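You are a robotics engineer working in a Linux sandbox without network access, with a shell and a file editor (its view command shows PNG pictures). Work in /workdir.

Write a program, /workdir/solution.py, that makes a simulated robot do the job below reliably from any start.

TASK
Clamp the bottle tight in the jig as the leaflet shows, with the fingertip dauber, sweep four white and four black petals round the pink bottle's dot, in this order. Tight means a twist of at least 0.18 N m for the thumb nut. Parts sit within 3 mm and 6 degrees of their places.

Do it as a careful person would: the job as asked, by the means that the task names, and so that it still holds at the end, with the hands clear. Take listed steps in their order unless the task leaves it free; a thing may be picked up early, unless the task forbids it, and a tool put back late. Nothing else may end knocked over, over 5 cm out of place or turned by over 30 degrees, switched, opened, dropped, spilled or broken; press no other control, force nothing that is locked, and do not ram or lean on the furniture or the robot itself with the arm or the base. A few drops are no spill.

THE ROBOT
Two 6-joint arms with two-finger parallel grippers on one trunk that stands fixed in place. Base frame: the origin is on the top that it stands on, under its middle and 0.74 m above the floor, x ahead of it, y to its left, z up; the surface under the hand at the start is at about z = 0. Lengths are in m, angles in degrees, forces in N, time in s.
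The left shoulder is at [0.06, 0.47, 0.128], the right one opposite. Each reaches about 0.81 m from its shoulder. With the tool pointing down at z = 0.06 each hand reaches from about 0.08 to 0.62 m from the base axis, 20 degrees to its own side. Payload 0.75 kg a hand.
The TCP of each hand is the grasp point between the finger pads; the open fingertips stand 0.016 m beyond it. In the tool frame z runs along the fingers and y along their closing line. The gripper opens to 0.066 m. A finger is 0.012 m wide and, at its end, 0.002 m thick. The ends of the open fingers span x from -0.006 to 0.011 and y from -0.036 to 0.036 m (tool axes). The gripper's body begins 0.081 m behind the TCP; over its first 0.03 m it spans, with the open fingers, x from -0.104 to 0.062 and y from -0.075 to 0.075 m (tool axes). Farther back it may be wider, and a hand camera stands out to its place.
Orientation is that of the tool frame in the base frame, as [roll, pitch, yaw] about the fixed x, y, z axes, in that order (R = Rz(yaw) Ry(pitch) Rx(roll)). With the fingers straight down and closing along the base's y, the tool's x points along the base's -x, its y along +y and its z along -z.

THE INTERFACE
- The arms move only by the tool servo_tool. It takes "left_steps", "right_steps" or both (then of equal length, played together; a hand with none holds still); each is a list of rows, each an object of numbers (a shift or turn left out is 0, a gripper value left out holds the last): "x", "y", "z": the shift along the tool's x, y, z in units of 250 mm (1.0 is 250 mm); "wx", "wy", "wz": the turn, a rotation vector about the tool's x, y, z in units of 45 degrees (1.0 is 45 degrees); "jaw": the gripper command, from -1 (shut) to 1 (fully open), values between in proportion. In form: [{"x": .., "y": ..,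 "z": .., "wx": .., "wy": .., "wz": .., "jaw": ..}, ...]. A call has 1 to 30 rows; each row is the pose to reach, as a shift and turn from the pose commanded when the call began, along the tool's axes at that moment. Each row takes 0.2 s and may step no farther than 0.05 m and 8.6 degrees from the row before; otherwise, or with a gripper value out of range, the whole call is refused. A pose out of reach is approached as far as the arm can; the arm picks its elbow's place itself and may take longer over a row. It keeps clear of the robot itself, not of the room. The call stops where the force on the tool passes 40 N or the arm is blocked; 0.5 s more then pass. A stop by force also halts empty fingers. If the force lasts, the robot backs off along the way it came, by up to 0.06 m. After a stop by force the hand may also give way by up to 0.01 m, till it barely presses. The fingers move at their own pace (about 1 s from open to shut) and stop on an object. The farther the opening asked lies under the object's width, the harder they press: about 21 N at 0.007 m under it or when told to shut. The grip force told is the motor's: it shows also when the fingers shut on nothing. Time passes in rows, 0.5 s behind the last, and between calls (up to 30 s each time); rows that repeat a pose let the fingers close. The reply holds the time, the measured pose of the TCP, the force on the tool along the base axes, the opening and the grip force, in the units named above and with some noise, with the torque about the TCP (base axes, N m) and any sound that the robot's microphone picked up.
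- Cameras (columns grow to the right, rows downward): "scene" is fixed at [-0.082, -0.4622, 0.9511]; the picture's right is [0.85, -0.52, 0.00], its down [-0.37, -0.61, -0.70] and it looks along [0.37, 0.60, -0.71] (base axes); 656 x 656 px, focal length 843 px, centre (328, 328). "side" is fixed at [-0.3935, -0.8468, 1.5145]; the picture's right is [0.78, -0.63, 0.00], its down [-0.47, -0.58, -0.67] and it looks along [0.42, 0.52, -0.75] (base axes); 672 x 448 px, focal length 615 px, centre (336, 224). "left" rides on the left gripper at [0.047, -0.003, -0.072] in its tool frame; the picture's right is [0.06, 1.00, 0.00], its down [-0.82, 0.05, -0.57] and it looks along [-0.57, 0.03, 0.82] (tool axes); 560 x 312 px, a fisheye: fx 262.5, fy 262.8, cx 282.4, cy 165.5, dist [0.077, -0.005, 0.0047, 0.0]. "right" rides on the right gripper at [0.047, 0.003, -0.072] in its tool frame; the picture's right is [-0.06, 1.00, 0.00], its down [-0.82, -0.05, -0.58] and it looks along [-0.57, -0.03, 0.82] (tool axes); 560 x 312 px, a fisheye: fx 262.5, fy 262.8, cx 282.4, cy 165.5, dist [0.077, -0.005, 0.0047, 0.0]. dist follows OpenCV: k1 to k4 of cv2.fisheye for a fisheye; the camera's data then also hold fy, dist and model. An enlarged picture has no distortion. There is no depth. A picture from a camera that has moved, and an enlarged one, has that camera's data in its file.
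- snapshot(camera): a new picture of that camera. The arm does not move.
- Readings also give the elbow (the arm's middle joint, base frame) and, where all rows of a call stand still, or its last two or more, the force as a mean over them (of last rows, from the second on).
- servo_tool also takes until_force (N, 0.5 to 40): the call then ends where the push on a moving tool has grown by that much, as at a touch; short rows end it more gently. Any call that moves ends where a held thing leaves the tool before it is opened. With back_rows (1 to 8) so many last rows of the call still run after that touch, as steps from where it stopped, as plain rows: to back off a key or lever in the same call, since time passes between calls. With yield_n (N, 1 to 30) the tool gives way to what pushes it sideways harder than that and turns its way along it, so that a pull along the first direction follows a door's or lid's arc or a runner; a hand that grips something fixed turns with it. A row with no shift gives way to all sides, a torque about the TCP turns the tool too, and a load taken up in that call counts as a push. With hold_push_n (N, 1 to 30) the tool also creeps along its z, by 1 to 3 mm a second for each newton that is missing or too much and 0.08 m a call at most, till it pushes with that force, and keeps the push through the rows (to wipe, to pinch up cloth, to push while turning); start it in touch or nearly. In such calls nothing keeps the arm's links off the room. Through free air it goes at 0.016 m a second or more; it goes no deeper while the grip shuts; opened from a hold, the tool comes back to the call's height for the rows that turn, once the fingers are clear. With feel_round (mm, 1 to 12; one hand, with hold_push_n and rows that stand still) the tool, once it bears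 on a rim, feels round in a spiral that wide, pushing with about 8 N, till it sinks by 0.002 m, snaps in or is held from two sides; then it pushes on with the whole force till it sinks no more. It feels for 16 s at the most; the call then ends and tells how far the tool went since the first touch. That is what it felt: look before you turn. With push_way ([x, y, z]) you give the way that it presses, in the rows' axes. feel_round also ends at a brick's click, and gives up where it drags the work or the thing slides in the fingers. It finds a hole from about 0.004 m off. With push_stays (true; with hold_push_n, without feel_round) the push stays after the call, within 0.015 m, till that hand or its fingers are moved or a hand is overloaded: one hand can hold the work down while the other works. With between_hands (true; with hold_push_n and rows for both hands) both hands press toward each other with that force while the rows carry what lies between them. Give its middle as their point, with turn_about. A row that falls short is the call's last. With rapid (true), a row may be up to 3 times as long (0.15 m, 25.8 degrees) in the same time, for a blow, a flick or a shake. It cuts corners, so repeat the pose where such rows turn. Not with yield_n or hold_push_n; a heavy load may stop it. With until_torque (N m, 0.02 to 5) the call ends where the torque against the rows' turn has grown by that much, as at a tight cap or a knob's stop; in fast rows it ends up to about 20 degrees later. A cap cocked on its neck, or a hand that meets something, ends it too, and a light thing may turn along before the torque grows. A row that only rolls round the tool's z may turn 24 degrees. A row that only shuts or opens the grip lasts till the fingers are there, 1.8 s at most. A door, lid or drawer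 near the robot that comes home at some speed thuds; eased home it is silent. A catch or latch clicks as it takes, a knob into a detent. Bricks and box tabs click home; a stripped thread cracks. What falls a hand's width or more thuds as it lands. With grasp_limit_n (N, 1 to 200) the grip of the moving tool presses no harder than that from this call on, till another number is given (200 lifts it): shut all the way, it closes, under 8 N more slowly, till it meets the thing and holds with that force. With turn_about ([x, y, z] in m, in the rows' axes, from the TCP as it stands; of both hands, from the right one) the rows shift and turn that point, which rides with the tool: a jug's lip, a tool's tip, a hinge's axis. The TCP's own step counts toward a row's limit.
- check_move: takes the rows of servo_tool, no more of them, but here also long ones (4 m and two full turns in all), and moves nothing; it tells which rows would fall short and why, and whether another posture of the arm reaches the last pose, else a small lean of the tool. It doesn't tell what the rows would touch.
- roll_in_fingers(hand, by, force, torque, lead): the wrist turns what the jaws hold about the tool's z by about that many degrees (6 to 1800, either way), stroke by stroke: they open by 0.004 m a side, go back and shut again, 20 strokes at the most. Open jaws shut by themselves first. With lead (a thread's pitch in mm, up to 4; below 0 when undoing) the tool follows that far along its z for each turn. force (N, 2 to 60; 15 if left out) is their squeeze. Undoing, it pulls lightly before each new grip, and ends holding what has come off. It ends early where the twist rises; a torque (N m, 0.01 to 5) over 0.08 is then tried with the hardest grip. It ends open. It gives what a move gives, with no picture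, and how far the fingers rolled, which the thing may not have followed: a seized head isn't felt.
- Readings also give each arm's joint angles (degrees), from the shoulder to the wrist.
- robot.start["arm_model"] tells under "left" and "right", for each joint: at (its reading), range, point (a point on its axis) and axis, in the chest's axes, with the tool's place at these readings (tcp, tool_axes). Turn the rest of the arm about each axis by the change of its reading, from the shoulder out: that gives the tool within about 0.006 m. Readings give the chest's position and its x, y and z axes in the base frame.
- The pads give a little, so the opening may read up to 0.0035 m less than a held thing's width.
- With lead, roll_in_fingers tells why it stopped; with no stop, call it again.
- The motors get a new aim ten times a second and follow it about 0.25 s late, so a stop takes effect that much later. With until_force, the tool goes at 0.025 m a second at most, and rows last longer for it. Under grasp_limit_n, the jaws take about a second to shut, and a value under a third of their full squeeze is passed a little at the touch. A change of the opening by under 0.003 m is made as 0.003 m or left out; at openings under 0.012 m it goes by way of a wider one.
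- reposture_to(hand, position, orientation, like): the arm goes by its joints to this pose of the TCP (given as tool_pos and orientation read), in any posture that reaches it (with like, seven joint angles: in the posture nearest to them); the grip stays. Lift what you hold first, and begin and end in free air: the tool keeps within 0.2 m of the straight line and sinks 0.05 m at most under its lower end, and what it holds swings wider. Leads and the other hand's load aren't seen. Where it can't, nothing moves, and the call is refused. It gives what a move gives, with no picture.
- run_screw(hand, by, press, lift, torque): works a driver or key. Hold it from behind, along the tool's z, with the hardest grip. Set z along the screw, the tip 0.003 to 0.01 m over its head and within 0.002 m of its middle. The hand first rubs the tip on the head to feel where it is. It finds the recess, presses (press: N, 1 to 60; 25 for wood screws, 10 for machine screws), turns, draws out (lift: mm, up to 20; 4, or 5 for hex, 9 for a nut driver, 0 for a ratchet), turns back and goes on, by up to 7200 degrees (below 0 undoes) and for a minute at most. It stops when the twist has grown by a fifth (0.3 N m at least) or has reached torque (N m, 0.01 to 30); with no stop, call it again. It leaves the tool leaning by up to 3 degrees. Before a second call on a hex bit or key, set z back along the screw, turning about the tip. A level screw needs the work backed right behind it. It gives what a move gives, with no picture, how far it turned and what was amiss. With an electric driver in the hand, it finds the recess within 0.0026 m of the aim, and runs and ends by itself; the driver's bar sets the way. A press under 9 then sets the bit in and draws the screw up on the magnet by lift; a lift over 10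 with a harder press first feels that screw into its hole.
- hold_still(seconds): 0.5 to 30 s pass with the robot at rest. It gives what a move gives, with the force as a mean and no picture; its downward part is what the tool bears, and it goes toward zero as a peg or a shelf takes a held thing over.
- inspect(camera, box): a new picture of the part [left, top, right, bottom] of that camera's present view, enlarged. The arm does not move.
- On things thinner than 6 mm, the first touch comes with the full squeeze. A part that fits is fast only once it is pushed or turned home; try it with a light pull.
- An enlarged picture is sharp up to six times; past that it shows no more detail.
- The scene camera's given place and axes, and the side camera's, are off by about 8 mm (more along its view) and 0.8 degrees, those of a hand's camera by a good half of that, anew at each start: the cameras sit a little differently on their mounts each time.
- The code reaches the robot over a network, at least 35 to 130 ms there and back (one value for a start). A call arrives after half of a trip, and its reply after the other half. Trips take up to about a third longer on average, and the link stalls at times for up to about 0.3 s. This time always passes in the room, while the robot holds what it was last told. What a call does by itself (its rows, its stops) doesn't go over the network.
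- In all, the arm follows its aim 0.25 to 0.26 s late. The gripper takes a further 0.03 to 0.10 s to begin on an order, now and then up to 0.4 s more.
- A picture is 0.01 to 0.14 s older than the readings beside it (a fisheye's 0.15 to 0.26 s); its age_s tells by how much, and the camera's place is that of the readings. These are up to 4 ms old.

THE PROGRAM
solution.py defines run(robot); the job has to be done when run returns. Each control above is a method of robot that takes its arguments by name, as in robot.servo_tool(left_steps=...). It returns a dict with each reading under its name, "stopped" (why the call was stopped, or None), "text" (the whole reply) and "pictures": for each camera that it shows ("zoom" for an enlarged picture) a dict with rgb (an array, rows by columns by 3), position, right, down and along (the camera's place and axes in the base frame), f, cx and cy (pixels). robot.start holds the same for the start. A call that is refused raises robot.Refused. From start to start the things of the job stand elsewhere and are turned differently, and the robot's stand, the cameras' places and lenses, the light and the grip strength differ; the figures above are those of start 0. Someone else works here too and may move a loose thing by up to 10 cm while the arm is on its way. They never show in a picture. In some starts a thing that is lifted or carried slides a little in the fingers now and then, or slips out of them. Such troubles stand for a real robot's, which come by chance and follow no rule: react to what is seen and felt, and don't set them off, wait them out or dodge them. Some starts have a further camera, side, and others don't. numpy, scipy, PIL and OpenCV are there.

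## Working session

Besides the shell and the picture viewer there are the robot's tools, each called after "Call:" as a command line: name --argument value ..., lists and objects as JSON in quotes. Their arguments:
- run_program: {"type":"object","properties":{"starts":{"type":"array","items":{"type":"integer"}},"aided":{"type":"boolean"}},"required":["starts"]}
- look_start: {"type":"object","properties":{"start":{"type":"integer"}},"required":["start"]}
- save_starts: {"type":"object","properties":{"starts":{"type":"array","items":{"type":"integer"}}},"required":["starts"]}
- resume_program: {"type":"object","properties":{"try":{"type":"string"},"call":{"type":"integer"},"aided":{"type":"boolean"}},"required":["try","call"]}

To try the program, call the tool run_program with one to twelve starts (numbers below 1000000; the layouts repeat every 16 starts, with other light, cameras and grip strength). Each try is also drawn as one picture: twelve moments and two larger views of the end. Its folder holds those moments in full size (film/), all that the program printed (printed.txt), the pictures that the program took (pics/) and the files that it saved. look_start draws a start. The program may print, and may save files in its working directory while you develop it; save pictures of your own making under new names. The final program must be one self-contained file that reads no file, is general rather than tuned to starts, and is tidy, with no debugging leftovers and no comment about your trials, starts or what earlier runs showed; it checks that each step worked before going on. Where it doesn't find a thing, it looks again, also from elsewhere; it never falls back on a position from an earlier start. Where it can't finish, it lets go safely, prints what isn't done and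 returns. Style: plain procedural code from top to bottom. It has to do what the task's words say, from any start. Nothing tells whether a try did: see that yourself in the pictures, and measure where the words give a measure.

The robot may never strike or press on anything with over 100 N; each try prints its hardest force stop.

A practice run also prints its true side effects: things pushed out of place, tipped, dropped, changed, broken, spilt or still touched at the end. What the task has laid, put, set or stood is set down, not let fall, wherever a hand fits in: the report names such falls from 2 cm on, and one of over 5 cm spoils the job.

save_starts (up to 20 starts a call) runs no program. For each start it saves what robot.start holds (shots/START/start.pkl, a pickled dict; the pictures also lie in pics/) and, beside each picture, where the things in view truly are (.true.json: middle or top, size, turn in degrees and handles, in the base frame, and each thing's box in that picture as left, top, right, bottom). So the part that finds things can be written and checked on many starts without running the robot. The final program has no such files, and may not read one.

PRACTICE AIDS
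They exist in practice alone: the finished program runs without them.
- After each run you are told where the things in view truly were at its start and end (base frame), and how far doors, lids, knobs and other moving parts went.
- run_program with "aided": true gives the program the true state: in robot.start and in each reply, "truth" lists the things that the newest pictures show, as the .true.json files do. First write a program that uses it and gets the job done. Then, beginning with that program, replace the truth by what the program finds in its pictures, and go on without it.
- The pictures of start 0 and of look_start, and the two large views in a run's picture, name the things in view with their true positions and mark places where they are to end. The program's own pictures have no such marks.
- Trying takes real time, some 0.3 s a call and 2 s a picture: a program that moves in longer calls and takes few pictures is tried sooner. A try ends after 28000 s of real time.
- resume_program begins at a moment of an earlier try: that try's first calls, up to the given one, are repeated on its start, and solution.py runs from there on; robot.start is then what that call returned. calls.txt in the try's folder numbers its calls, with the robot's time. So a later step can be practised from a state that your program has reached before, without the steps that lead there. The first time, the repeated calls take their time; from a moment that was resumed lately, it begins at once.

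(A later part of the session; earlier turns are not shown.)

```bash
cd /workdir && sed -n 1560,1960p /tmp/final.py
```

```text
    sort, here = arm["load"]["kind"], hand_pose(arm)[:3, 3]
    things, opening = obstacles(arm, room), min(round(arm["opening"]) + 30, FULL_OPENING)
    tool = posture @ inv(arm["grip"])
    next_grip = grip_pose(*sort["grips"][0][:2], 0) if posture[2, 2] > 0.9 else righting_grips(sort, posture)[0][1]
    spots = np.array([pose(arm["foot"]) @ turn("z", bearing) @ shift(radius) @ turn("z", yaw) for bearing, radius, yaw
                      in product(range(-79, 10, 6), np.arange(0.22, 0.37, 0.02), range(0, 360, 45))])
    cloud = np.concatenate([carry(posture, sort["skin"])] + [carry(T, hand_skin(opening)[::6]) for T in (tool, posture @ next_grip)])
    merits = distance_to(things + room["walls"], np.array([carry(spot, cloud) for spot in spots]))
    best = np.inf, None
    for count, k in enumerate(np.argsort(0.03 * np.linalg.norm(spots[:, :3, 3] - here, axis=1) - merits)[:300]):
        cost = sum(crampedness(arm, room, things, spots[k] @ T, opening) for T in (tool, tool @ shift(z=-0.06), posture @ next_grip))
        best = min(best, (cost, k), key=lambda choice: choice[0])
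        if best[0] < count / 10:
            break
    if best[0] > HOPELESS:
        raise Failed("there is no free spot for the " + sort["name"])
    return spots[best[1]]


def set_aside(arm, room):
    """Sets the held part on a free spot of the table: upright, or as near to that as the grip allows."""
    part = arm["load"]
    posture = best_posture(part["kind"], inv(arm["grip"]), arm["opening"] + SPARE)[1]
    spot = free_spot(arm, room, posture)
    travel(arm, room, shift(z=0.03) @ spot @ posture @ inv(arm["grip"]))
    for height in (0.02, 0.006):
        sight_load(arm, room, snapshot(arm))
        settle(arm, shift(z=height) @ spot, (4, 4, 2), 1.0, point=arm["grip"] @ inv(posture))
    push_down(arm, 3, 8)
    let_go(arm)
    spot = part["pose"] @ inv(posture)
    part["pose"] = shift(*spot[:2, 3]) @ turn("z", heading(spot)) @ posture


def good_hold(arm, room, place, leeway=1.0):
    """Whether the held part, as it now sits between the fingers, can be put in a place."""
    grip = arm["grip"]
    cost = crampedness(arm, room, obstacles(arm, room, arm["load"]), place @ inv(grip), arm["opening"] + SPARE)
    return max(cost / (2 * RESTAGING), abs(grip[1, 2]) / np.sin(7 * DEG), lean_of(grip) / 36) < leeway


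def fetch(arm, room, sort, place):
    """Takes a part of a sort with a grip that suits its place, if need be by way of a free spot.

    Returns the part's turn at that place.
    """
    parts = loose(room, sort)
    for _ in range(6):
        if not arm["load"]:
            take(arm, room, parts, place)
        if arm["load"]["kind"] is sort:
            parts = [arm["load"]]
            _, yaw = best_turn(arm, room, arm["load"], place, inv(arm["grip"]), arm["opening"] + SPARE)
            if good_hold(arm, room, place @ turn("z", yaw)):
                return turn("z", yaw)
        set_aside(arm, room)
    raise Failed("the hand gets no good hold of the " + sort["name"])


# ---------------------------------------------------------------- putting a part into the jig

def look_at_both(arm, room):
    """Measures the held part and the jig in one picture."""
    view = snapshot(arm)
    sight_load(arm, room, view)
    sight_jig(arm, room, view)


def look_at_seated(arm, room, part):
    """Measures a part that the hand has let go of, if need be from higher up."""
    for mm in (2, 4, 8):
        view = snapshot(arm)
        sight_jig(arm, room, view)
        if sight_part(arm, room, part, view, mm, mm, mm / 2, askew=True):
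            return
        glide(arm, shift(z=0.02) @ hand_pose(arm))
    forget(room, part)
    raise Failed("the %s is not seen in its place" % part["kind"]["name"])


def is_seated(off):
    """Whether a part that is so far off its place sits in it; the limits leave a margin for what the camera may be off."""
    return np.linalg.norm(off[:2]) < 2.5 * MM and abs(off[2]) < 4.5 * MM and np.linalg.norm(off[3:]) < 5 * DEG


def put_in(arm, room, place, mouth):
    """Lowers the held part into its place in the jig, whose slot or stud begins mouth millimetres higher.

    Where the part bears on the rim, it feels round for its way in; failing that, it is lifted off and lined up again.
    Each miss turns it in the fingers, so after two it is set aside, to be taken anew.
    """
    part, guided = arm["load"], min(mouth, SHANK_TOP - place[2, 3] / MM)
    travel(arm, room, shift(z=(mouth + 22) * MM) @ place @ inv(arm["grip"]))
    for _ in range(2):
        look_at_both(arm, room)
        if not good_hold(arm, room, place, 1.3):
            raise Failed("the %s has turned in the fingers" % part["kind"]["name"])
        settle(arm, shift(z=(mouth + 7) * MM) @ place, point=arm["grip"])
        look_at_both(arm, room)
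        ease_down(arm, place, guided)
        if off_place(arm, place)[2] > 3 * MM:
            push_down(arm, 3, 5, feel_round=3)
            ease_down(arm, place, guided)
        look_at_both(arm, room)
        off = off_place(arm, place)
        if np.linalg.norm(off[:2]) < 4 * MM and abs(off[2]) < 4.5 * MM:
            let_go(arm)
            part["pose"] = place
            return
        glide(arm, shift(z=(mouth + 18) * MM - off[2]) @ hand_pose(arm), 5)
    sight_load(arm, room, snapshot(arm))
    set_aside(arm, room)
    raise Failed("the %s does not go into its place" % part["kind"]["name"])


def fit_part(arm, room, sort, seat, mouth):
    """Puts a part of a sort on its seat in the jig, unless it is there already, and sees that it sits. Returns the part."""
    place = room["jig"]["pose"] @ pose(np.array(seat) * MM)
    part = min(loose(room, sort), key=lambda part: np.linalg.norm(part["pose"][:2, 3] - place[:2, 3]))
    if not arm["load"] and not has_fallen(part) and np.linalg.norm(part["pose"][:2, 3] - place[:2, 3]) < 0.015:
        grip = grip_pose(*sort["grips"][0][:2], 0)
        part["pose"] = place = place @ turn("z", best_turn(arm, room, part, place, grip, arm["opening"])[1])
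        travel(arm, room, place @ grip @ shift(z=-0.07))
        look_at_seated(arm, room, part)
    if arm["load"] or not is_seated(to_vector(inv(place) @ part["pose"])):
        place = place @ fetch(arm, room, sort, place)
        part = arm["load"]
        part["pose"] = place      # should it leave the fingers near by, it is first looked for there
        put_in(arm, room, place, mouth)
        look_at_seated(arm, room, part)
    if not is_seated(to_vector(inv(place) @ part["pose"])):
        raise Failed("the %s does not sit right" % sort["name"])
    part["fitted"] = True
    return part


# ---------------------------------------------------------------- the bottle

CORNER = shift(8.5 * MM, 0, 15 * MM)   # the fingertips' corner, about which the pinched bottle swivels
NECK_PINCH = -28.0
AXIS = 72.5                            # the height of the bottle's axis in the jig
SETTLES_BACK = 0.7                     # how far the bottle goes toward its base as its neck comes down into the rest


def laid(jig, tilt):
    """The bottle's pose when it lies on the far saddle with its neck raised by so many degrees."""
    forward_by = 0.6 * max(tilt - 7, 0)
    return (jig["pose"] @ shift(0, (forward_by - 111) * MM, (AXIS + tilt / 15) * MM) @ turn("z", -90) @ turn("y", tilt)
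            @ shift(-111 * MM))


def pinched_at(arm):
    """The place (x, z) of the fingertips' corner on the held bottle, in millimetres."""
    return (inv(arm["grip"]) @ CORNER)[[0, 2], 3] / MM


def pinch_neck(arm, bottle, grip):
    settle(arm, bottle["pose"] @ grip, (1.5, 1.0, 1.5), 1.0)
    set_opening(arm, 0, 3)
    if not 36 < arm["opening"] < 56:
        raise Failed("the fingers missed the bottle's neck")
    arm["load"], arm["grip"] = bottle, inv(hand_pose(arm)) @ bottle["pose"]


def take_bottle(arm, room, bottle):
    """The body is wider than the grip: the leaning hand pinches the neck, whose end then bears on the palm."""
    grip = grip_pose(NECK_PINCH, 0, 45, CORNER)
    set_opening(arm, FULL_OPENING, 4)
    travel(arm, room, shift(z=0.08) @ bottle["pose"] @ grip)
    for rise, mm in ((0.03, 6), (0.006, 3)):
        view = snapshot(arm)
        sight_jig(arm, room, view)
        if not sight_part(arm, room, bottle, view, mm, mm / 2):
            raise Failed("the bottle is not where it was")
        glide(arm, shift(z=rise) @ bottle["pose"] @ grip, 10)
    pinch_neck(arm, bottle, grip)
    arm["grip"] = inv(grip_pose(NECK_PINCH - 1.5, 0, 58, CORNER))
    glide(arm, shift(z=0.075) @ bottle["pose"] @ shift(0.008) @ grip, 6)
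    glide(arm, shift(z=0.13) @ bottle["pose"] @ shift(0.008) @ grip, 8)
    sight_load(arm, room, snapshot(arm))


def lay_bottle(arm, room):
    """Sets the bottle's base into the far saddle, then lowers its neck while the hand comes upright."""
    jig, bottle = room["jig"], arm["load"]
    bottle["pose"] = laid(jig, 0)      # should it leave the fingers, it is first looked for there
    glide(arm, shift(z=0.035) @ laid(jig, 20) @ inv(arm["grip"]), 12)
    look_at_both(arm, room)
    settle(arm, shift(z=0.012) @ laid(jig, 20), (2, 2, 3), 1.0, point=arm["grip"])
    pinch, pitch = pinched_at(arm), np.arcsin(arm["grip"][2, 0]) / DEG
    path = [laid(jig, 20 - 11 * s ** 1.5) @ grip_pose(*pinch, pitch + (18 - pitch) * s, CORNER) for s in np.linspace(0, 1, 20)]
    follow(arm, inv(hand_pose(arm)) @ np.array([shift(z=0.008) @ path[0], shift(z=0.004) @ path[0]] + path))
    arm["grip"] = inv(grip_pose(*pinch, 18, CORNER))
    for tilt, ahead in ((7, 0), (3.5, 1.2), (0.8, 1.2)):
        look_at_both(arm, room)
        grip = grip_pose(*pinched_at(arm), 8 + tilt, CORNER)
        settle(arm, laid(jig, tilt) @ shift(-ahead * MM) @ grip @ CORNER, (1, 1, 2), 1.5, tries=8, point=CORNER)
        arm["grip"] = inv(grip)
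    push_down(arm, 3, 5)
    let_go(arm, 15)
    bottle["pose"] = laid(jig, 0)


def sight_laid_bottle(arm, room, bottle):
    """Looks across the jig at the bottle, which may also lie aslant. Returns how far it is from its place."""
    place = laid(room["jig"], 0)
    travel(arm, room, aimed(arm, carry(place, [-0.1, 0, 0]), 0.2, heading(room["jig"]["pose"]) + 180, 10))
    view = snapshot(arm)
    sight_jig(arm, room, view)
    bottle["pose"] = place
    if not sight_part(arm, room, bottle, view, 5, 0.5, 0.3, 0.7, askew=True):
        forget(room, bottle)
        raise Failed("the bottle is not seen in the jig")
    return to_vector(inv(place) @ bottle["pose"])


def shift_bottle(arm, room, bottle, place):
    """Shifts the laid bottle to a place near by. Its neck is raised for that, as the saddles would else only rock."""
    grip = grip_pose(-50, 0, -8, CORNER)
    set_opening(arm, 58, 2)
    travel(arm, room, bottle["pose"] @ grip @ shift(z=-0.055))
    sight_jig(arm, room, snapshot(arm))
    glide(arm, bottle["pose"] @ grip, 8)
    pinch_neck(arm, bottle, grip)
    held, goal = hand_pose(arm) @ CORNER, (place @ inv(arm["grip"]) @ CORNER)[:3, 3]
    raised = max(held[2, 3], goal[2] + 5 * MM)
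    for point in ([*held[:2, 3], raised], [*goal[:2], raised], goal + [0, 0, 1.5 * MM]):
        settle(arm, pose(point, held[:3, :3]), (0.5, 2, 1.5), 3, tries=8, point=CORNER)
    push_down(arm, 3, 5)
    let_go(arm, 15)


def centre_bottle(arm, room, bottle):
    """Sees to it that the bottle lies midway between the end stops."""
    for limit in (1.2, 1.2, 1.2, 1.6, 1.6, 2.0):
        off = sight_laid_bottle(arm, room, bottle)
        if abs(off[0]) < limit * MM and is_seated(off) and abs(off[4]) < 2 * DEG:
            return
        shift_bottle(arm, room, bottle, laid(room["jig"], 0) @ shift(-SETTLES_BACK * MM))
    raise Failed("the bottle does not lie midway between the end stops")


def fit_bottle(arm, room):
    """Lays the bottle into the saddles and the neck rest, unless it lies there already, and centres it."""
    bottle = loose(room, BOTTLE)[0]
    if not arm["load"] and not covers(room["jig"], bottle["pose"][:3, 3], 0):
        take_bottle(arm, room, bottle)
    if arm["load"]:
        lay_bottle(arm, room)
    centre_bottle(arm, room, bottle)
    bottle["fitted"] = True

# ---------------------------------------------------------------- the thumb nuts

WRIST_END = 160.0      # degrees either way; the last joint's angle falls as the tool turns clockwise
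NUT_SEAT = 106.0
TIGHT, FIRM = 0.25, 0.32      # twists as read, in N m: the wrist's own friction adds about 0.05 to the nut's


def roll(arm, degrees, **options):
    """Turns the tool about its own axis, clockwise as seen from behind."""
    count = int(abs(degrees) / 23) + 1
    return play(arm, [{"wz": float(degrees * k / count / 45)} for k in range(1, count + 1)], **options)


def twist(arm):
    return -arm["read"][:3, 2] @ arm["reply"][arm["side"] + "_moment"]


def over_nut(arm, nut, off_axis=0.0):
    """The upright tool, turned as it is now, with its fingertips beside a nut's rim."""
    turned_nut = pose(nut["pose"][:3, 3]) @ turn("z", heading(hand_pose(arm)))
    return turned_nut @ grip_pose(3.9 - off_axis, 5.5, 0)


def regrip(arm, room, nut, wrist, off_axis=0.0):
    """Opens the fingers round a nut on its stud, turns the wrist back to this angle well over the bar, and takes hold again."""
    set_opening(arm, 42, 2)
    settle(arm, shift(z=5 * MM) @ over_nut(arm, nut), (2, 2, 2), 1.5)
    roll(arm, arm["angles"][5] - wrist)
    height = nut["pose"][2, 3]
    if not sight_part(arm, room, nut, snapshot(arm), 2, 0):
        raise Failed("the thumb nut is not seen on its stud")
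    nut["pose"][2, 3] = (2 * height + nut["pose"][2, 3]) / 3
    settle(arm, over_nut(arm, nut, off_axis), (1, 1, 1.2), 1.0)
    set_opening(arm, 0, 2)
    if not 23 < arm["opening"] < 31:
        raise Failed("the fingers missed the thumb nut")


def come_to_nut(arm, room, nut):
    set_opening(arm, 42, 2)
    tool = min((nut["pose"] @ turn("z", yaw) @ grip_pose(3.9, 5.5, 0) for yaw in yaws_of(nut)),
               key=lambda T: crampedness(arm, room, obstacles(arm, room, nut), T, 42))
    for height in (0.04, 0.025, 0.06):
        travel(arm, room, shift(z=height) @ tool)
        view = snapshot(arm)
        sight_jig(arm, room, view)
        if sight_part(arm, room, nut, view, 2, 0):
            break
    else:
        raise Failed("the thumb nut is not seen on its stud")
    settle(arm, shift(z=0.02) @ over_nut(arm, nut), (1.5, 1.5, 4), 1.0)
    glide(arm, over_nut(arm, nut), 8)


def run_down(arm, room, nut):
    """Turns a nut down its stud, stroke by stroke, until it bears on the clamp bar."""
    for _ in range(14):
        regrip(arm, room, nut, WRIST_END)
        stopped = roll(arm, arm["angles"][5] + WRIST_END, hold_push_n=3, until_torque=0.08)["stopped"]
        lower = nut["pose"][2, 3] - 1.25 * MM * (WRIST_END - arm["angles"][5]) / 360
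        nut["pose"][2, 3] = max(lower, (NUT_SEAT - 0.5) * MM)
        if stopped and lower < (NUT_SEAT + 3) * MM:
            return
    raise Failed("a thumb nut does not run down its stud")


def tighten(arm, room, nut):
    """Turns a nut on in small steps until the twist is firm, or is tight and the fingers give."""
    for attempt in range(4):
        regrip(arm, room, nut, float(np.clip(arm["angles"][5], -90, WRIST_END)), 2.5)
        twists = [0.0]
        while len(twists) < 12 and np.mean(twists[-2:]) < FIRM:
            roll(arm, 3 if twists[-1] > 0.12 else 5)
            twists.append(twist(arm))
        if np.convolve(twists, [0.5, 0.5]).max() >= (TIGHT if attempt else FIRM):
            return
    raise Failed("a thumb nut does not get tight")


def fasten(arm, room, nut):
    """Runs a nut down its stud, unless it is down already, and tightens it."""
    come_to_nut(arm, room, nut)
    if not nut.get("down"):
        run_down(arm, room, nut)
        nut["down"] = True
    tighten(arm, room, nut)
    set_opening(arm, 42, 2)
    draw_back(arm, (STUD_TOP + 25) * MM)

# ---------------------------------------------------------------- the dauber

DAUBER_GRIP = grip_pose(0, 38, -28)
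DAUBER_SEAT = (0, 0, 4 * MM)    # where its tip stands in the block


def facing(arm, point):
    """The upright dauber's pose with its tip at a point, turned so that the hand leans toward the arm's foot."""
    return pose(point) @ turn("z", np.arctan2(*(arm["foot"] - point)[1::-1]) / DEG)


def take_dauber(arm, room):
    """Draws the dauber out of its block, which is found under it."""
    dauber = loose(room, HANDLE)[0]
    holder = {**placed(HOLDER["shape"], shift(*dauber["pose"][:2, 3])), "kind": HOLDER}
    set_opening(arm, 34, 4)
    travel(arm, room, facing(arm, dauber["pose"][:3, 3]) @ shift(0.04, 0, 0.03) @ DAUBER_GRIP)
    for way, mm, degrees in (((0.015, 0, 0.005), 6, 25), ((0, 0, 0), 2, 2)):
        view = snapshot(arm)
        if not sight_part(arm, room, holder, view, mm, degrees):
            raise Failed("the dauber's block is not where it was")
        dauber["pose"] = upright = facing(arm, carry(holder["pose"], DAUBER_SEAT))
        if not sight_part(arm, room, dauber, view, 1, 0, 3):
            raise Failed("the dauber is not seen in its block")
        dauber["pose"] = upright
        glide(arm, facing(arm, dauber["pose"][:3, 3]) @ shift(*way) @ DAUBER_GRIP, 10)
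    settle(arm, facing(arm, dauber["pose"][:3, 3]) @ DAUBER_GRIP, (1, 1, 1.5), 1.0)
    arm["grip"] = inv(hand_pose(arm)) @ dauber["pose"]
    set_opening(arm, 0, 3)
    if not 11 < arm["opening"] < 20:
        raise Failed("the fingers missed the dauber")
    room["parts"] = [part for part in room["parts"] if part["kind"] is not HOLDER] + [holder]
    dauber.update(kind=DAUBER, shape=DAUBER["shape"])
    arm["load"] = dauber
    glide(arm, shift(z=0.05) @ hand_pose(arm), 6)
    sight_load(arm, room, snapshot(arm))


def come_to_holder(arm, room, holder):
    """Brings the held dauber over its block, which is searched for if it is not where it was."""
    for attempt in range(2):
        if attempt:
            views = look_round(arm, room, FAR_FAN)
            near = np.linalg.norm(level(0) - holder["pose"][:3, 3], axis=-1) < 0.15
            holder["pose"] = find_flat(views, holder["shape"], near & open_table(arm, room))
            refine(views, holder, [])
        travel(arm, room, shift(z=0.055) @ facing(arm, carry(holder["pose"], DAUBER_SEAT)) @ inv(arm["grip"]))
        if sight_part(arm, room, holder, snapshot(arm), 6, 25, rise=1):
            return
    raise Failed("the dauber's block is not found")


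def put_dauber_back(arm, room):
    """Stands the dauber in its block, without pushing: the fit is close and the block is light."""
    if not arm["load"]:
        take_dauber(arm, room)
    dauber, holder = arm["load"], loose(room, HOLDER)[0]
    come_to_holder(arm, room, holder)
    for _ in range(4):
        for height, mm in ((42, 6), (36, 2)):
```

```bash
cd /workdir && sed -n 1960,2330p /tmp/final.py
```

```text
        for height, mm in ((42, 6), (36, 2)):
            view = snapshot(arm)
            sight_load(arm, room, view)
            if not sight_part(arm, room, holder, view, mm, mm):
                raise Failed("the dauber's block is not where it was")
            place = facing(arm, carry(holder["pose"], DAUBER_SEAT))
            settle(arm, shift(z=height * MM) @ place, (0.8, 0.8, 2), 0.7, point=arm["grip"])
        ease_down(arm, place, 18)
        if off_place(arm, place)[2] < 6 * MM:
            break
        glide(arm, shift(z=0.045 - off_place(arm, place)[2]) @ hand_pose(arm), 6)
    else:
        raise Failed("the dauber does not go into its block")
    let_go(arm, 19)
    dauber.update(kind=HANDLE, shape=HANDLE["shape"], pose=place)
    look_at_seated(arm, room, dauber)
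    if np.linalg.norm(dauber["pose"][:3, 3] - place[:3, 3]) > 7 * MM:
        raise Failed("the dauber does not stand in its block")


# ---------------------------------------------------------------- painting

BALL = shift(z=6 * MM)         # the middle of the dauber's round tip
BODY = 35.8 * MM               # the bottle's radius
TOUCH = 2.0 * MM               # how far the tip's command lies under what it touches, for a good newton
PRESS = 2.5 * MM               # the same while it sweeps
SHORT = 1.4 * MM               # how far the bearing tip falls short of its reckoned place, toward the arm's foot
FRICTION = 0.7
GIVE = np.array([[0.4, 0, -0.25], [0, 2.85, 0], [-0.25, 0, 1]])    # the arm's relative give: inward, sideways, upward


def ball(arm):
    return (hand_pose(arm) @ arm["grip"] @ BALL)[:3, 3]


def round_dot(dot, along, across, above=0.0):
    """Points over the bottle's side, from their distances along its surface from the dot."""
    angle = np.asarray(across) / BODY
    return carry(dot, np.stack([along + 0 * angle, (BODY + above) * np.sin(angle), (BODY + above) * np.cos(angle) - BODY], -1))


def creep(arm, point, elbow=0.4):
    """Sends the tip's command to a point and tilts the hand so that the elbow opens by at least so many degrees.

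    The joints then keep sliding the same way and their friction stays the same, so that the
    command's lead over the tip tells how hard it presses. Returns that lead.
    """
    aim, held = arm["aim"], inv(arm["grip"] @ BALL)
    inward = unit((arm["foot"] - aim[:3, 3]) * [1, 1, 0])
    tilted = Rotation.from_rotvec(np.outer([0, 1], np.cross(inward, [0, 0, DEG]))).as_matrix() @ aim[:3, :3]
    angles = [angles_for(arm, T @ held) for T in (aim, pose(point, tilted[0]), pose(point, tilted[1]))]
    if any(each is None for each in angles):
        raise Failed("the dauber's way is out of reach")
    before, shifted, leaning = angles
    after = shifted + (leaning - shifted) * max((before[2] - elbow - shifted[2]) / (leaning[2] - shifted[2]), 0.2)
    tools = forward(arm, np.array([before, after]))[0]
    play(arm, [row(to_vector(inv(tools[0]) @ tools[1]))])
    arm["aim"] = true_pose(arm, after) @ inv(held)
    return arm["aim"][:3, 3] - ball(arm)


def touch_down(arm, point, doubt):
    """Sets the tip's middle lightly down on a point whose height is known within doubt.

    Returns the lead that the command has in free air.
    """
    above = facing(arm, point) @ shift(0.008, 0, doubt + 0.013) @ turn("y", 9)
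    settle(arm, above, (3, 3, 2), 1.5, point=arm["grip"] @ BALL)
    arm["aim"] = hand_pose(arm) @ arm["grip"] @ BALL
    leads = [creep(arm, arm["aim"][:3, 3] - 0.004 * above[:3, 0], 2.0) for _ in range(2)][1:]
    for height in (6, 4, 2, 0):
        lead = np.r_[np.mean(leads[-2:], 0)[:2], np.mean(leads, 0)[2]]
        leads.append(creep(arm, point + lead + [0, 0, doubt + height * MM]))
    lead, stalled = np.mean(leads[-4:], 0), False
    while ball(arm)[2] > point[2] - doubt - 2 * MM:
        height = ball(arm)[2]
        creep(arm, np.r_[point[:2], height - (2 if stalled else 1) * TOUCH] + lead)
        if stalled and height - ball(arm)[2] < 0.8 * MM:
            return lead
        stalled = height - ball(arm)[2] < 0.8 * MM
    raise Failed("the dauber's tip meets nothing")


def sweep(arm, dot, radius, start, end):
    """Sweeps one petal, an arc round the dot. The arm is soft sideways: its command must run ahead by what it gives.

    Returns how much higher than reckoned the tip met the bottle.
    """
    def arc(angle):
        place = radius * np.cos(angle * DEG), radius * np.sin(angle * DEG)
        point = round_dot(dot, *place, 6 * MM)
        return point, unit(point - round_dot(dot, *place))

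    point, normal = arc(start)
    lead, axes = touch_down(arm, point, 3 * MM), facing(arm, point)[:3, :3]
    met = sunk = (ball(arm) - point) @ normal / normal[2]
    stride, angle, extra = np.sign(end - start) * 2.2 * MM / radius / DEG, start, np.zeros(3)
    for _ in range(40):
        if (end - angle) / stride < 0.3:
            glide(arm, shift(z=0.03) @ hand_pose(arm), 15)
            return met
        point, normal = arc(angle + stride)
        way = arc(angle + 1.4 * stride)[0] - ball(arm)
        way = unit(way - (way @ normal) * normal)
        push = FRICTION * way - normal
        ahead = axes @ (GIVE @ axes.T @ (PRESS * push / -push[2]) + [0, 0.8 * MM * way @ axes[:, 1], 0])
        now = creep(arm, point + lead + ahead + extra + [0, 0, sunk])
        miss = point - ball(arm)
        height = -miss @ normal / normal[2]
        sunk = max(min(sunk, (sunk + height) / 2), height - TOUCH / 2)
        extra += 0.4 * (miss + [0, 0, height]) * [1, 1, 0]
        local = carry(inv(dot), ball(arm))
        across = BODY * np.arctan2(local[1], local[2] + BODY)
        angle += wrap(np.arctan2(across, local[0]) / DEG - angle)
        if np.linalg.norm(now - lead) > 0.02 or np.linalg.norm(miss) > 0.008:
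            break
    raise Failed("the dauber does not get along its petal")


def look_past_dauber(arm, room, point, aside=0.04):
    """A view of a point from beside it, in which the dauber is measured afresh."""
    travel(arm, room, facing(arm, point) @ shift(0.04, aside, 0.05) @ DAUBER_GRIP)
    view = snapshot(arm)
    for _ in range(2):
        sight_load(arm, room, view)
    sight_jig(arm, room, view)
    return with_tones(arm, view)


def tip_paint(arm, view):
    """The paint that shows on the dauber's tip, or None."""
    spots = np.array(list(product((2.5, 4), (-2, 0, 2), (2, 3)))) * MM
    light, _, yellow = np.median(sample(view["tones"], project(view, carry(inv(arm["mount"]) @ arm["grip"], spots))), 0)
    return "black" if light < -0.52 else "white" if yellow < -0.1 else None


def sight_paints(arm, room):
    """Finds the blobs on the palette afresh: from either side of it, else from high above."""
    middle = (room["paints"]["white"] + room["paints"]["black"]) / 2
    for aside in (0.065, -0.065, None):
        views = [look_past_dauber(arm, room, middle + [0, 0, 0.01], aside)] if aside else look_round(arm, room, FAR_FAN)
        paints = find_paints(views, middle, 0.13)
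        if paints:
            room["paints"] = paints
            return
    raise Failed("the palette is not found")


def dip(arm, room, paint):
    """Loads the dauber's tip from a blob on the palette."""
    sight_paints(arm, room)
    point = room["paints"][paint] + [0, 0, 8 * MM]
    travel(arm, room, facing(arm, point) @ shift(0.008, 0, 0.03) @ inv(arm["grip"]))
    touch_down(arm, point, 5 * MM)
    glide(arm, shift(z=0.04) @ hand_pose(arm), 15)


def unrolled(view, dot, reach):
    """The bottle's side round a dot, in cells of half a millimetre: distances along and across, tones and what is shown."""
    along, across = np.meshgrid(*[np.arange(-half, half, 0.5 * MM) for half in reach])
    return (along, across, *shown_at(view, view["tones"], round_dot(dot, along, across)))


def sight_dot(view, dot, reach):
    """The dot's frame, from the darkest spot on the bottle within reach (along, across) of a guess; None if there is none."""
    along, across, tones, shown = unrolled(view, dot, np.array(reach) + 0.012)
    light = tones[..., 0]
    dark = (cv2.GaussianBlur(light, (0, 0), 14) - cv2.GaussianBlur(light, (0, 0), 4)) * (cv2.erode(np.uint8(shown), np.ones((25, 25))) > 0)
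    dark *= (np.abs(along) < reach[0]) & (np.abs(across) < reach[1])
    spot = np.array([along.flat[dark.argmax()], across.flat[dark.argmax()]])
    if dark.max() < 0.1:
        return None
    for _ in range(3):
        near = np.hypot(along - spot[0], across - spot[1]) < 9 * MM
        weight = (np.percentile(light[near], 80) - 0.1 - light).clip(0) * near
        spot = np.array([(weight * along).sum(), (weight * across).sum()]) / weight.sum()
    return dot @ shift(spot[0], 0, -BODY) @ turn("x", -spot[1] / BODY / DEG) @ shift(z=BODY)


def sight_slide(arm, room):
    """How far the bottle lies toward its neck from its place: it has some play between the end stops."""
    bottle, place = next(part for part in room["parts"] if part["kind"] is BOTTLE), laid(room["jig"], 0)
    for along, aside in ((0.14, -0.04), (0.16, 0.04)):
        view = look_past_dauber(arm, room, carry(place, [along, 0, BODY]), aside)
        bottle["pose"] = place
        if sight_part(arm, room, bottle, view, 3, 0.3, 0.2, 0.7):
            return -(inv(place) @ bottle["pose"])[0, 3]
    raise Failed("the bottle is not seen in the jig")


def find_dot(arm, room):
    """Finds the dot on the bottle's upper side, from one side of it or else from the other."""
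    guess = room["jig"]["pose"] @ shift(0, -0.055, AXIS * MM + BODY) @ turn("z", 90)
    for aside in (0.04, -0.04):
        view = look_past_dauber(arm, room, guess[:3, 3], aside)
        dot = sight_dot(view, guess, (0.03, 0.022))
        if dot is not None:
            return dot
    raise Failed("the bottle's dot is not found")


def petal_shows(before, after, dot, paint, radius, start, end):
    """Whether a petal's strip has changed between two views: white paint takes the red away, black paint the light."""
    def change(distances, angles):
        distance, angle = np.meshgrid(distances * MM, angles * DEG)
        cells = round_dot(dot, distance * np.cos(angle), distance * np.sin(angle))
        return (shown_at(after, after["tones"], cells)[0] - shown_at(before, before["tones"], cells)[0]).reshape(-1, 3)

    beside = np.median(change(np.array([32]), np.arange(0, 360, 15)), 0)
    light, red, _ = np.percentile(change(radius + np.arange(-3, 4), np.linspace(start, end, 21)) - beside, 10, axis=0)
    return (red if paint == "white" else light) < -0.055


def allowance(arm, touches):
    """A shift of the tip's aim. The camera is unsure of the tip's distance; the heights of earlier touches make up for that."""
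    sight = ball(arm) - (hand_pose(arm) @ arm["mount"])[:3, 3]
    height = np.mean(touches) if touches else 0.0
    return pose((SHORT * unit(sight * [1, 1, 0]) + sight * height / sight[2]) * [1, 1, 0])


def paint_petal(arm, room, paint, radius, start, end):
    """Dips the dauber, sees that its tip has taken the paint, and sweeps a petal. Returns whether it shows."""
    if not arm["load"]:
        take_dauber(arm, room)
    dip(arm, room, paint)
    slide = sight_slide(arm, room)
    if room["dot"] is None:
        room["dot"] = find_dot(arm, room) @ shift(-slide)
    dot = room["dot"] @ shift(slide)
    before = look_past_dauber(arm, room, dot[:3, 3])
    if tip_paint(arm, before) != paint:
        raise Failed("the dauber has not taken the %s paint" % paint)
    glide(arm, facing(arm, dot[:3, 3]) @ shift(0.02, 0, 0.03) @ inv(arm["grip"]))
    room["touches"].append(sweep(arm, allowance(arm, room["touches"]) @ dot, radius * MM, start, end))
    after = look_past_dauber(arm, room, dot[:3, 3])
    return petal_shows(before, after, dot, paint, radius, start, end)

# ---------------------------------------------------------------- the job

# For each arm: where it looks from, and what it looks for.
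DUTIES = {"left": (NEAR_FAN + FAR_FAN[::-1], ((BOTTLE, 1), (STOP, 2), (SADDLE, 2), (BAR, 1), (REST, 1), (NUT, 2))),
          "right": (FAR_FAN, ((HANDLE, 1),))}
# Petals: the paint, the distance from the dot in mm, and the angles at which the arc starts and ends.
PETALS = [("white", 15.3, *ends) for ends in ((-5, 95), (185, 85), (175, 275), (5, -95))]
PETALS += [("black", 13.3, *ends) for ends in ((-50, 50), (130, 230), (140, 40), (220, 320))]


def get_clear(arm, room):
    """After a failed step: finds out whether the hand still holds its part, and draws it away from the work."""
    note(arm, arm["robot"].hold_still(seconds=1.0))
    if arm["load"] and arm["opening"] < EMPTY:
        lost, arm["load"] = arm["load"], None
        astray = np.linalg.norm((hand_pose(arm) @ arm["grip"] - lost["pose"])[:2, 3]) > 0.02
        if lost["kind"] is DAUBER or (astray and lost["kind"] is not BOTTLE):
            forget(room, lost)
    if arm["load"]:
        glide(arm, shift(z=0.015) @ hand_pose(arm), 5)
        sight_load(arm, room, snapshot(arm))
    else:
        set_opening(arm, max(arm["opening"] + 10, 30), 3)
        if hand_pose(arm)[2, 3] < 0.17:
            glide(arm, hand_pose(arm) @ shift(z=-0.03), 8)
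    rise_clear(arm, room)


def persist(arm, room, step, *arguments):
    """Does a step; where it fails, gets clear, looks over the table again and starts it anew."""
    for attempt in range(6):
        try:
            if attempt:
                get_clear(arm, room)
                if not arm["load"] and room["walls"]:
                    find_loose(arm, room, *DUTIES[arm["side"]], upset=True)
            return step(arm, room, *arguments)
        except Failed as failure:
            print("Trouble:", failure)
            trouble = failure
    raise trouble


def put_down(arm, room):
    """Ends an arm's work safely: stands whatever it holds on the table, and goes home."""
    get_clear(arm, room)
    if arm["load"]:
        if arm["load"]["kind"] is DAUBER:
            put_dauber_back(arm, room)
        elif arm["load"]["kind"] is BOTTLE:
            lay_bottle(arm, room)
        else:
            set_aside(arm, room)
    go_home(arm, room)


def survey(left, right, room):
    """Calibrates both arms on the jig, and finds the walls, the rack and the loose parts."""
    persist(right, room, calibrate_on_jig)
    views = persist(right, room, look_round, DUTIES["right"][0])
    persist(right, room, go_home)
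    persist(left, room, calibrate_on_jig)
    left_views = persist(left, room, look_round, DUTIES["left"][0])
    room["walls"] = find_walls(left_views + views)
    room["racks"] = find_rack(left, room, left_views)
    persist(left, room, find_loose, *DUTIES["left"], left_views)


def find_tools(arm, room):
    """Finds the dauber and the paints on the palette."""
    views = find_loose(arm, room, *DUTIES["right"])
    room["paints"] = find_paints(views, arm["foot"] + [0.35, 0.2, 0], 0.35)
    if not room["paints"]:
        room["paints"] = find_paints(look_round(arm, room, FAR_FAN, -10), arm["foot"] + [0.35, 0.2, 0], 0.35)
    if not room["paints"]:
        raise Failed("the palette is not found")


def run(robot):
    left, right = new_arm(robot, "left"), new_arm(robot, "right")
    room = {"jig": None, "racks": [], "parts": [], "walls": [], "paints": None, "dot": None, "touches": []}
    to_do = ["saddles", "end stops", "neck rest", "bottle", "clamp bar", "thumb nuts", "white petals", "black petals",
             "dauber back in its block"]
    arm = None
    try:
        room["jig"] = find_jig(robot)
        survey(left, right, room)
        arm = left
        for y in (-105, -15):
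            persist(arm, room, fit_part, SADDLE, (0, y, SLOT_FLOOR), 12)
        to_do.remove("saddles")
        for y in (-154, 154):
            persist(arm, room, fit_part, STOP, (0, y, SLOT_FLOOR), 12)
        to_do.remove("end stops")
        persist(arm, room, fit_part, REST, (0, 90, PLATE), 105)
        to_do.remove("neck rest")
        persist(arm, room, fit_bottle)
        to_do.remove("bottle")
        persist(arm, room, fit_part, BAR, (0, 90, 92), 31)
        to_do.remove("clamp bar")
        nuts = []
        for x, y in STUDS[::-1]:
            nuts.append(persist(arm, room, fit_part, NUT, (x, y, 113), 10))
            persist(arm, room, fasten, nuts[-1])
        persist(arm, room, fasten, nuts[0])
        to_do.remove("thumb nuts")
        persist(arm, room, go_home)

        arm = right
        persist(arm, room, find_tools)
        for paint in ("white", "black"):
            for petal in PETALS:
                if petal[0] == paint and not any(persist(arm, room, paint_petal, *petal) for _ in range(2)):
                    print("A %s petal is swept, but hardly shows." % paint)
            to_do.remove(paint + " petals")
        persist(arm, room, put_dauber_back)
        to_do.remove("dauber back in its block")
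        persist(arm, room, go_home)
        print("The bottle is clamped and the petals are painted.")
    except Failed as failure:
        print("Stopped: %s. Not done: %s." % (failure, ", ".join(to_do) or "going home"))
        for _ in range(3 if arm else 0):
            try:
                put_down(arm, room)
                break
            except Failed as further:
                print("Trouble:", further)
```

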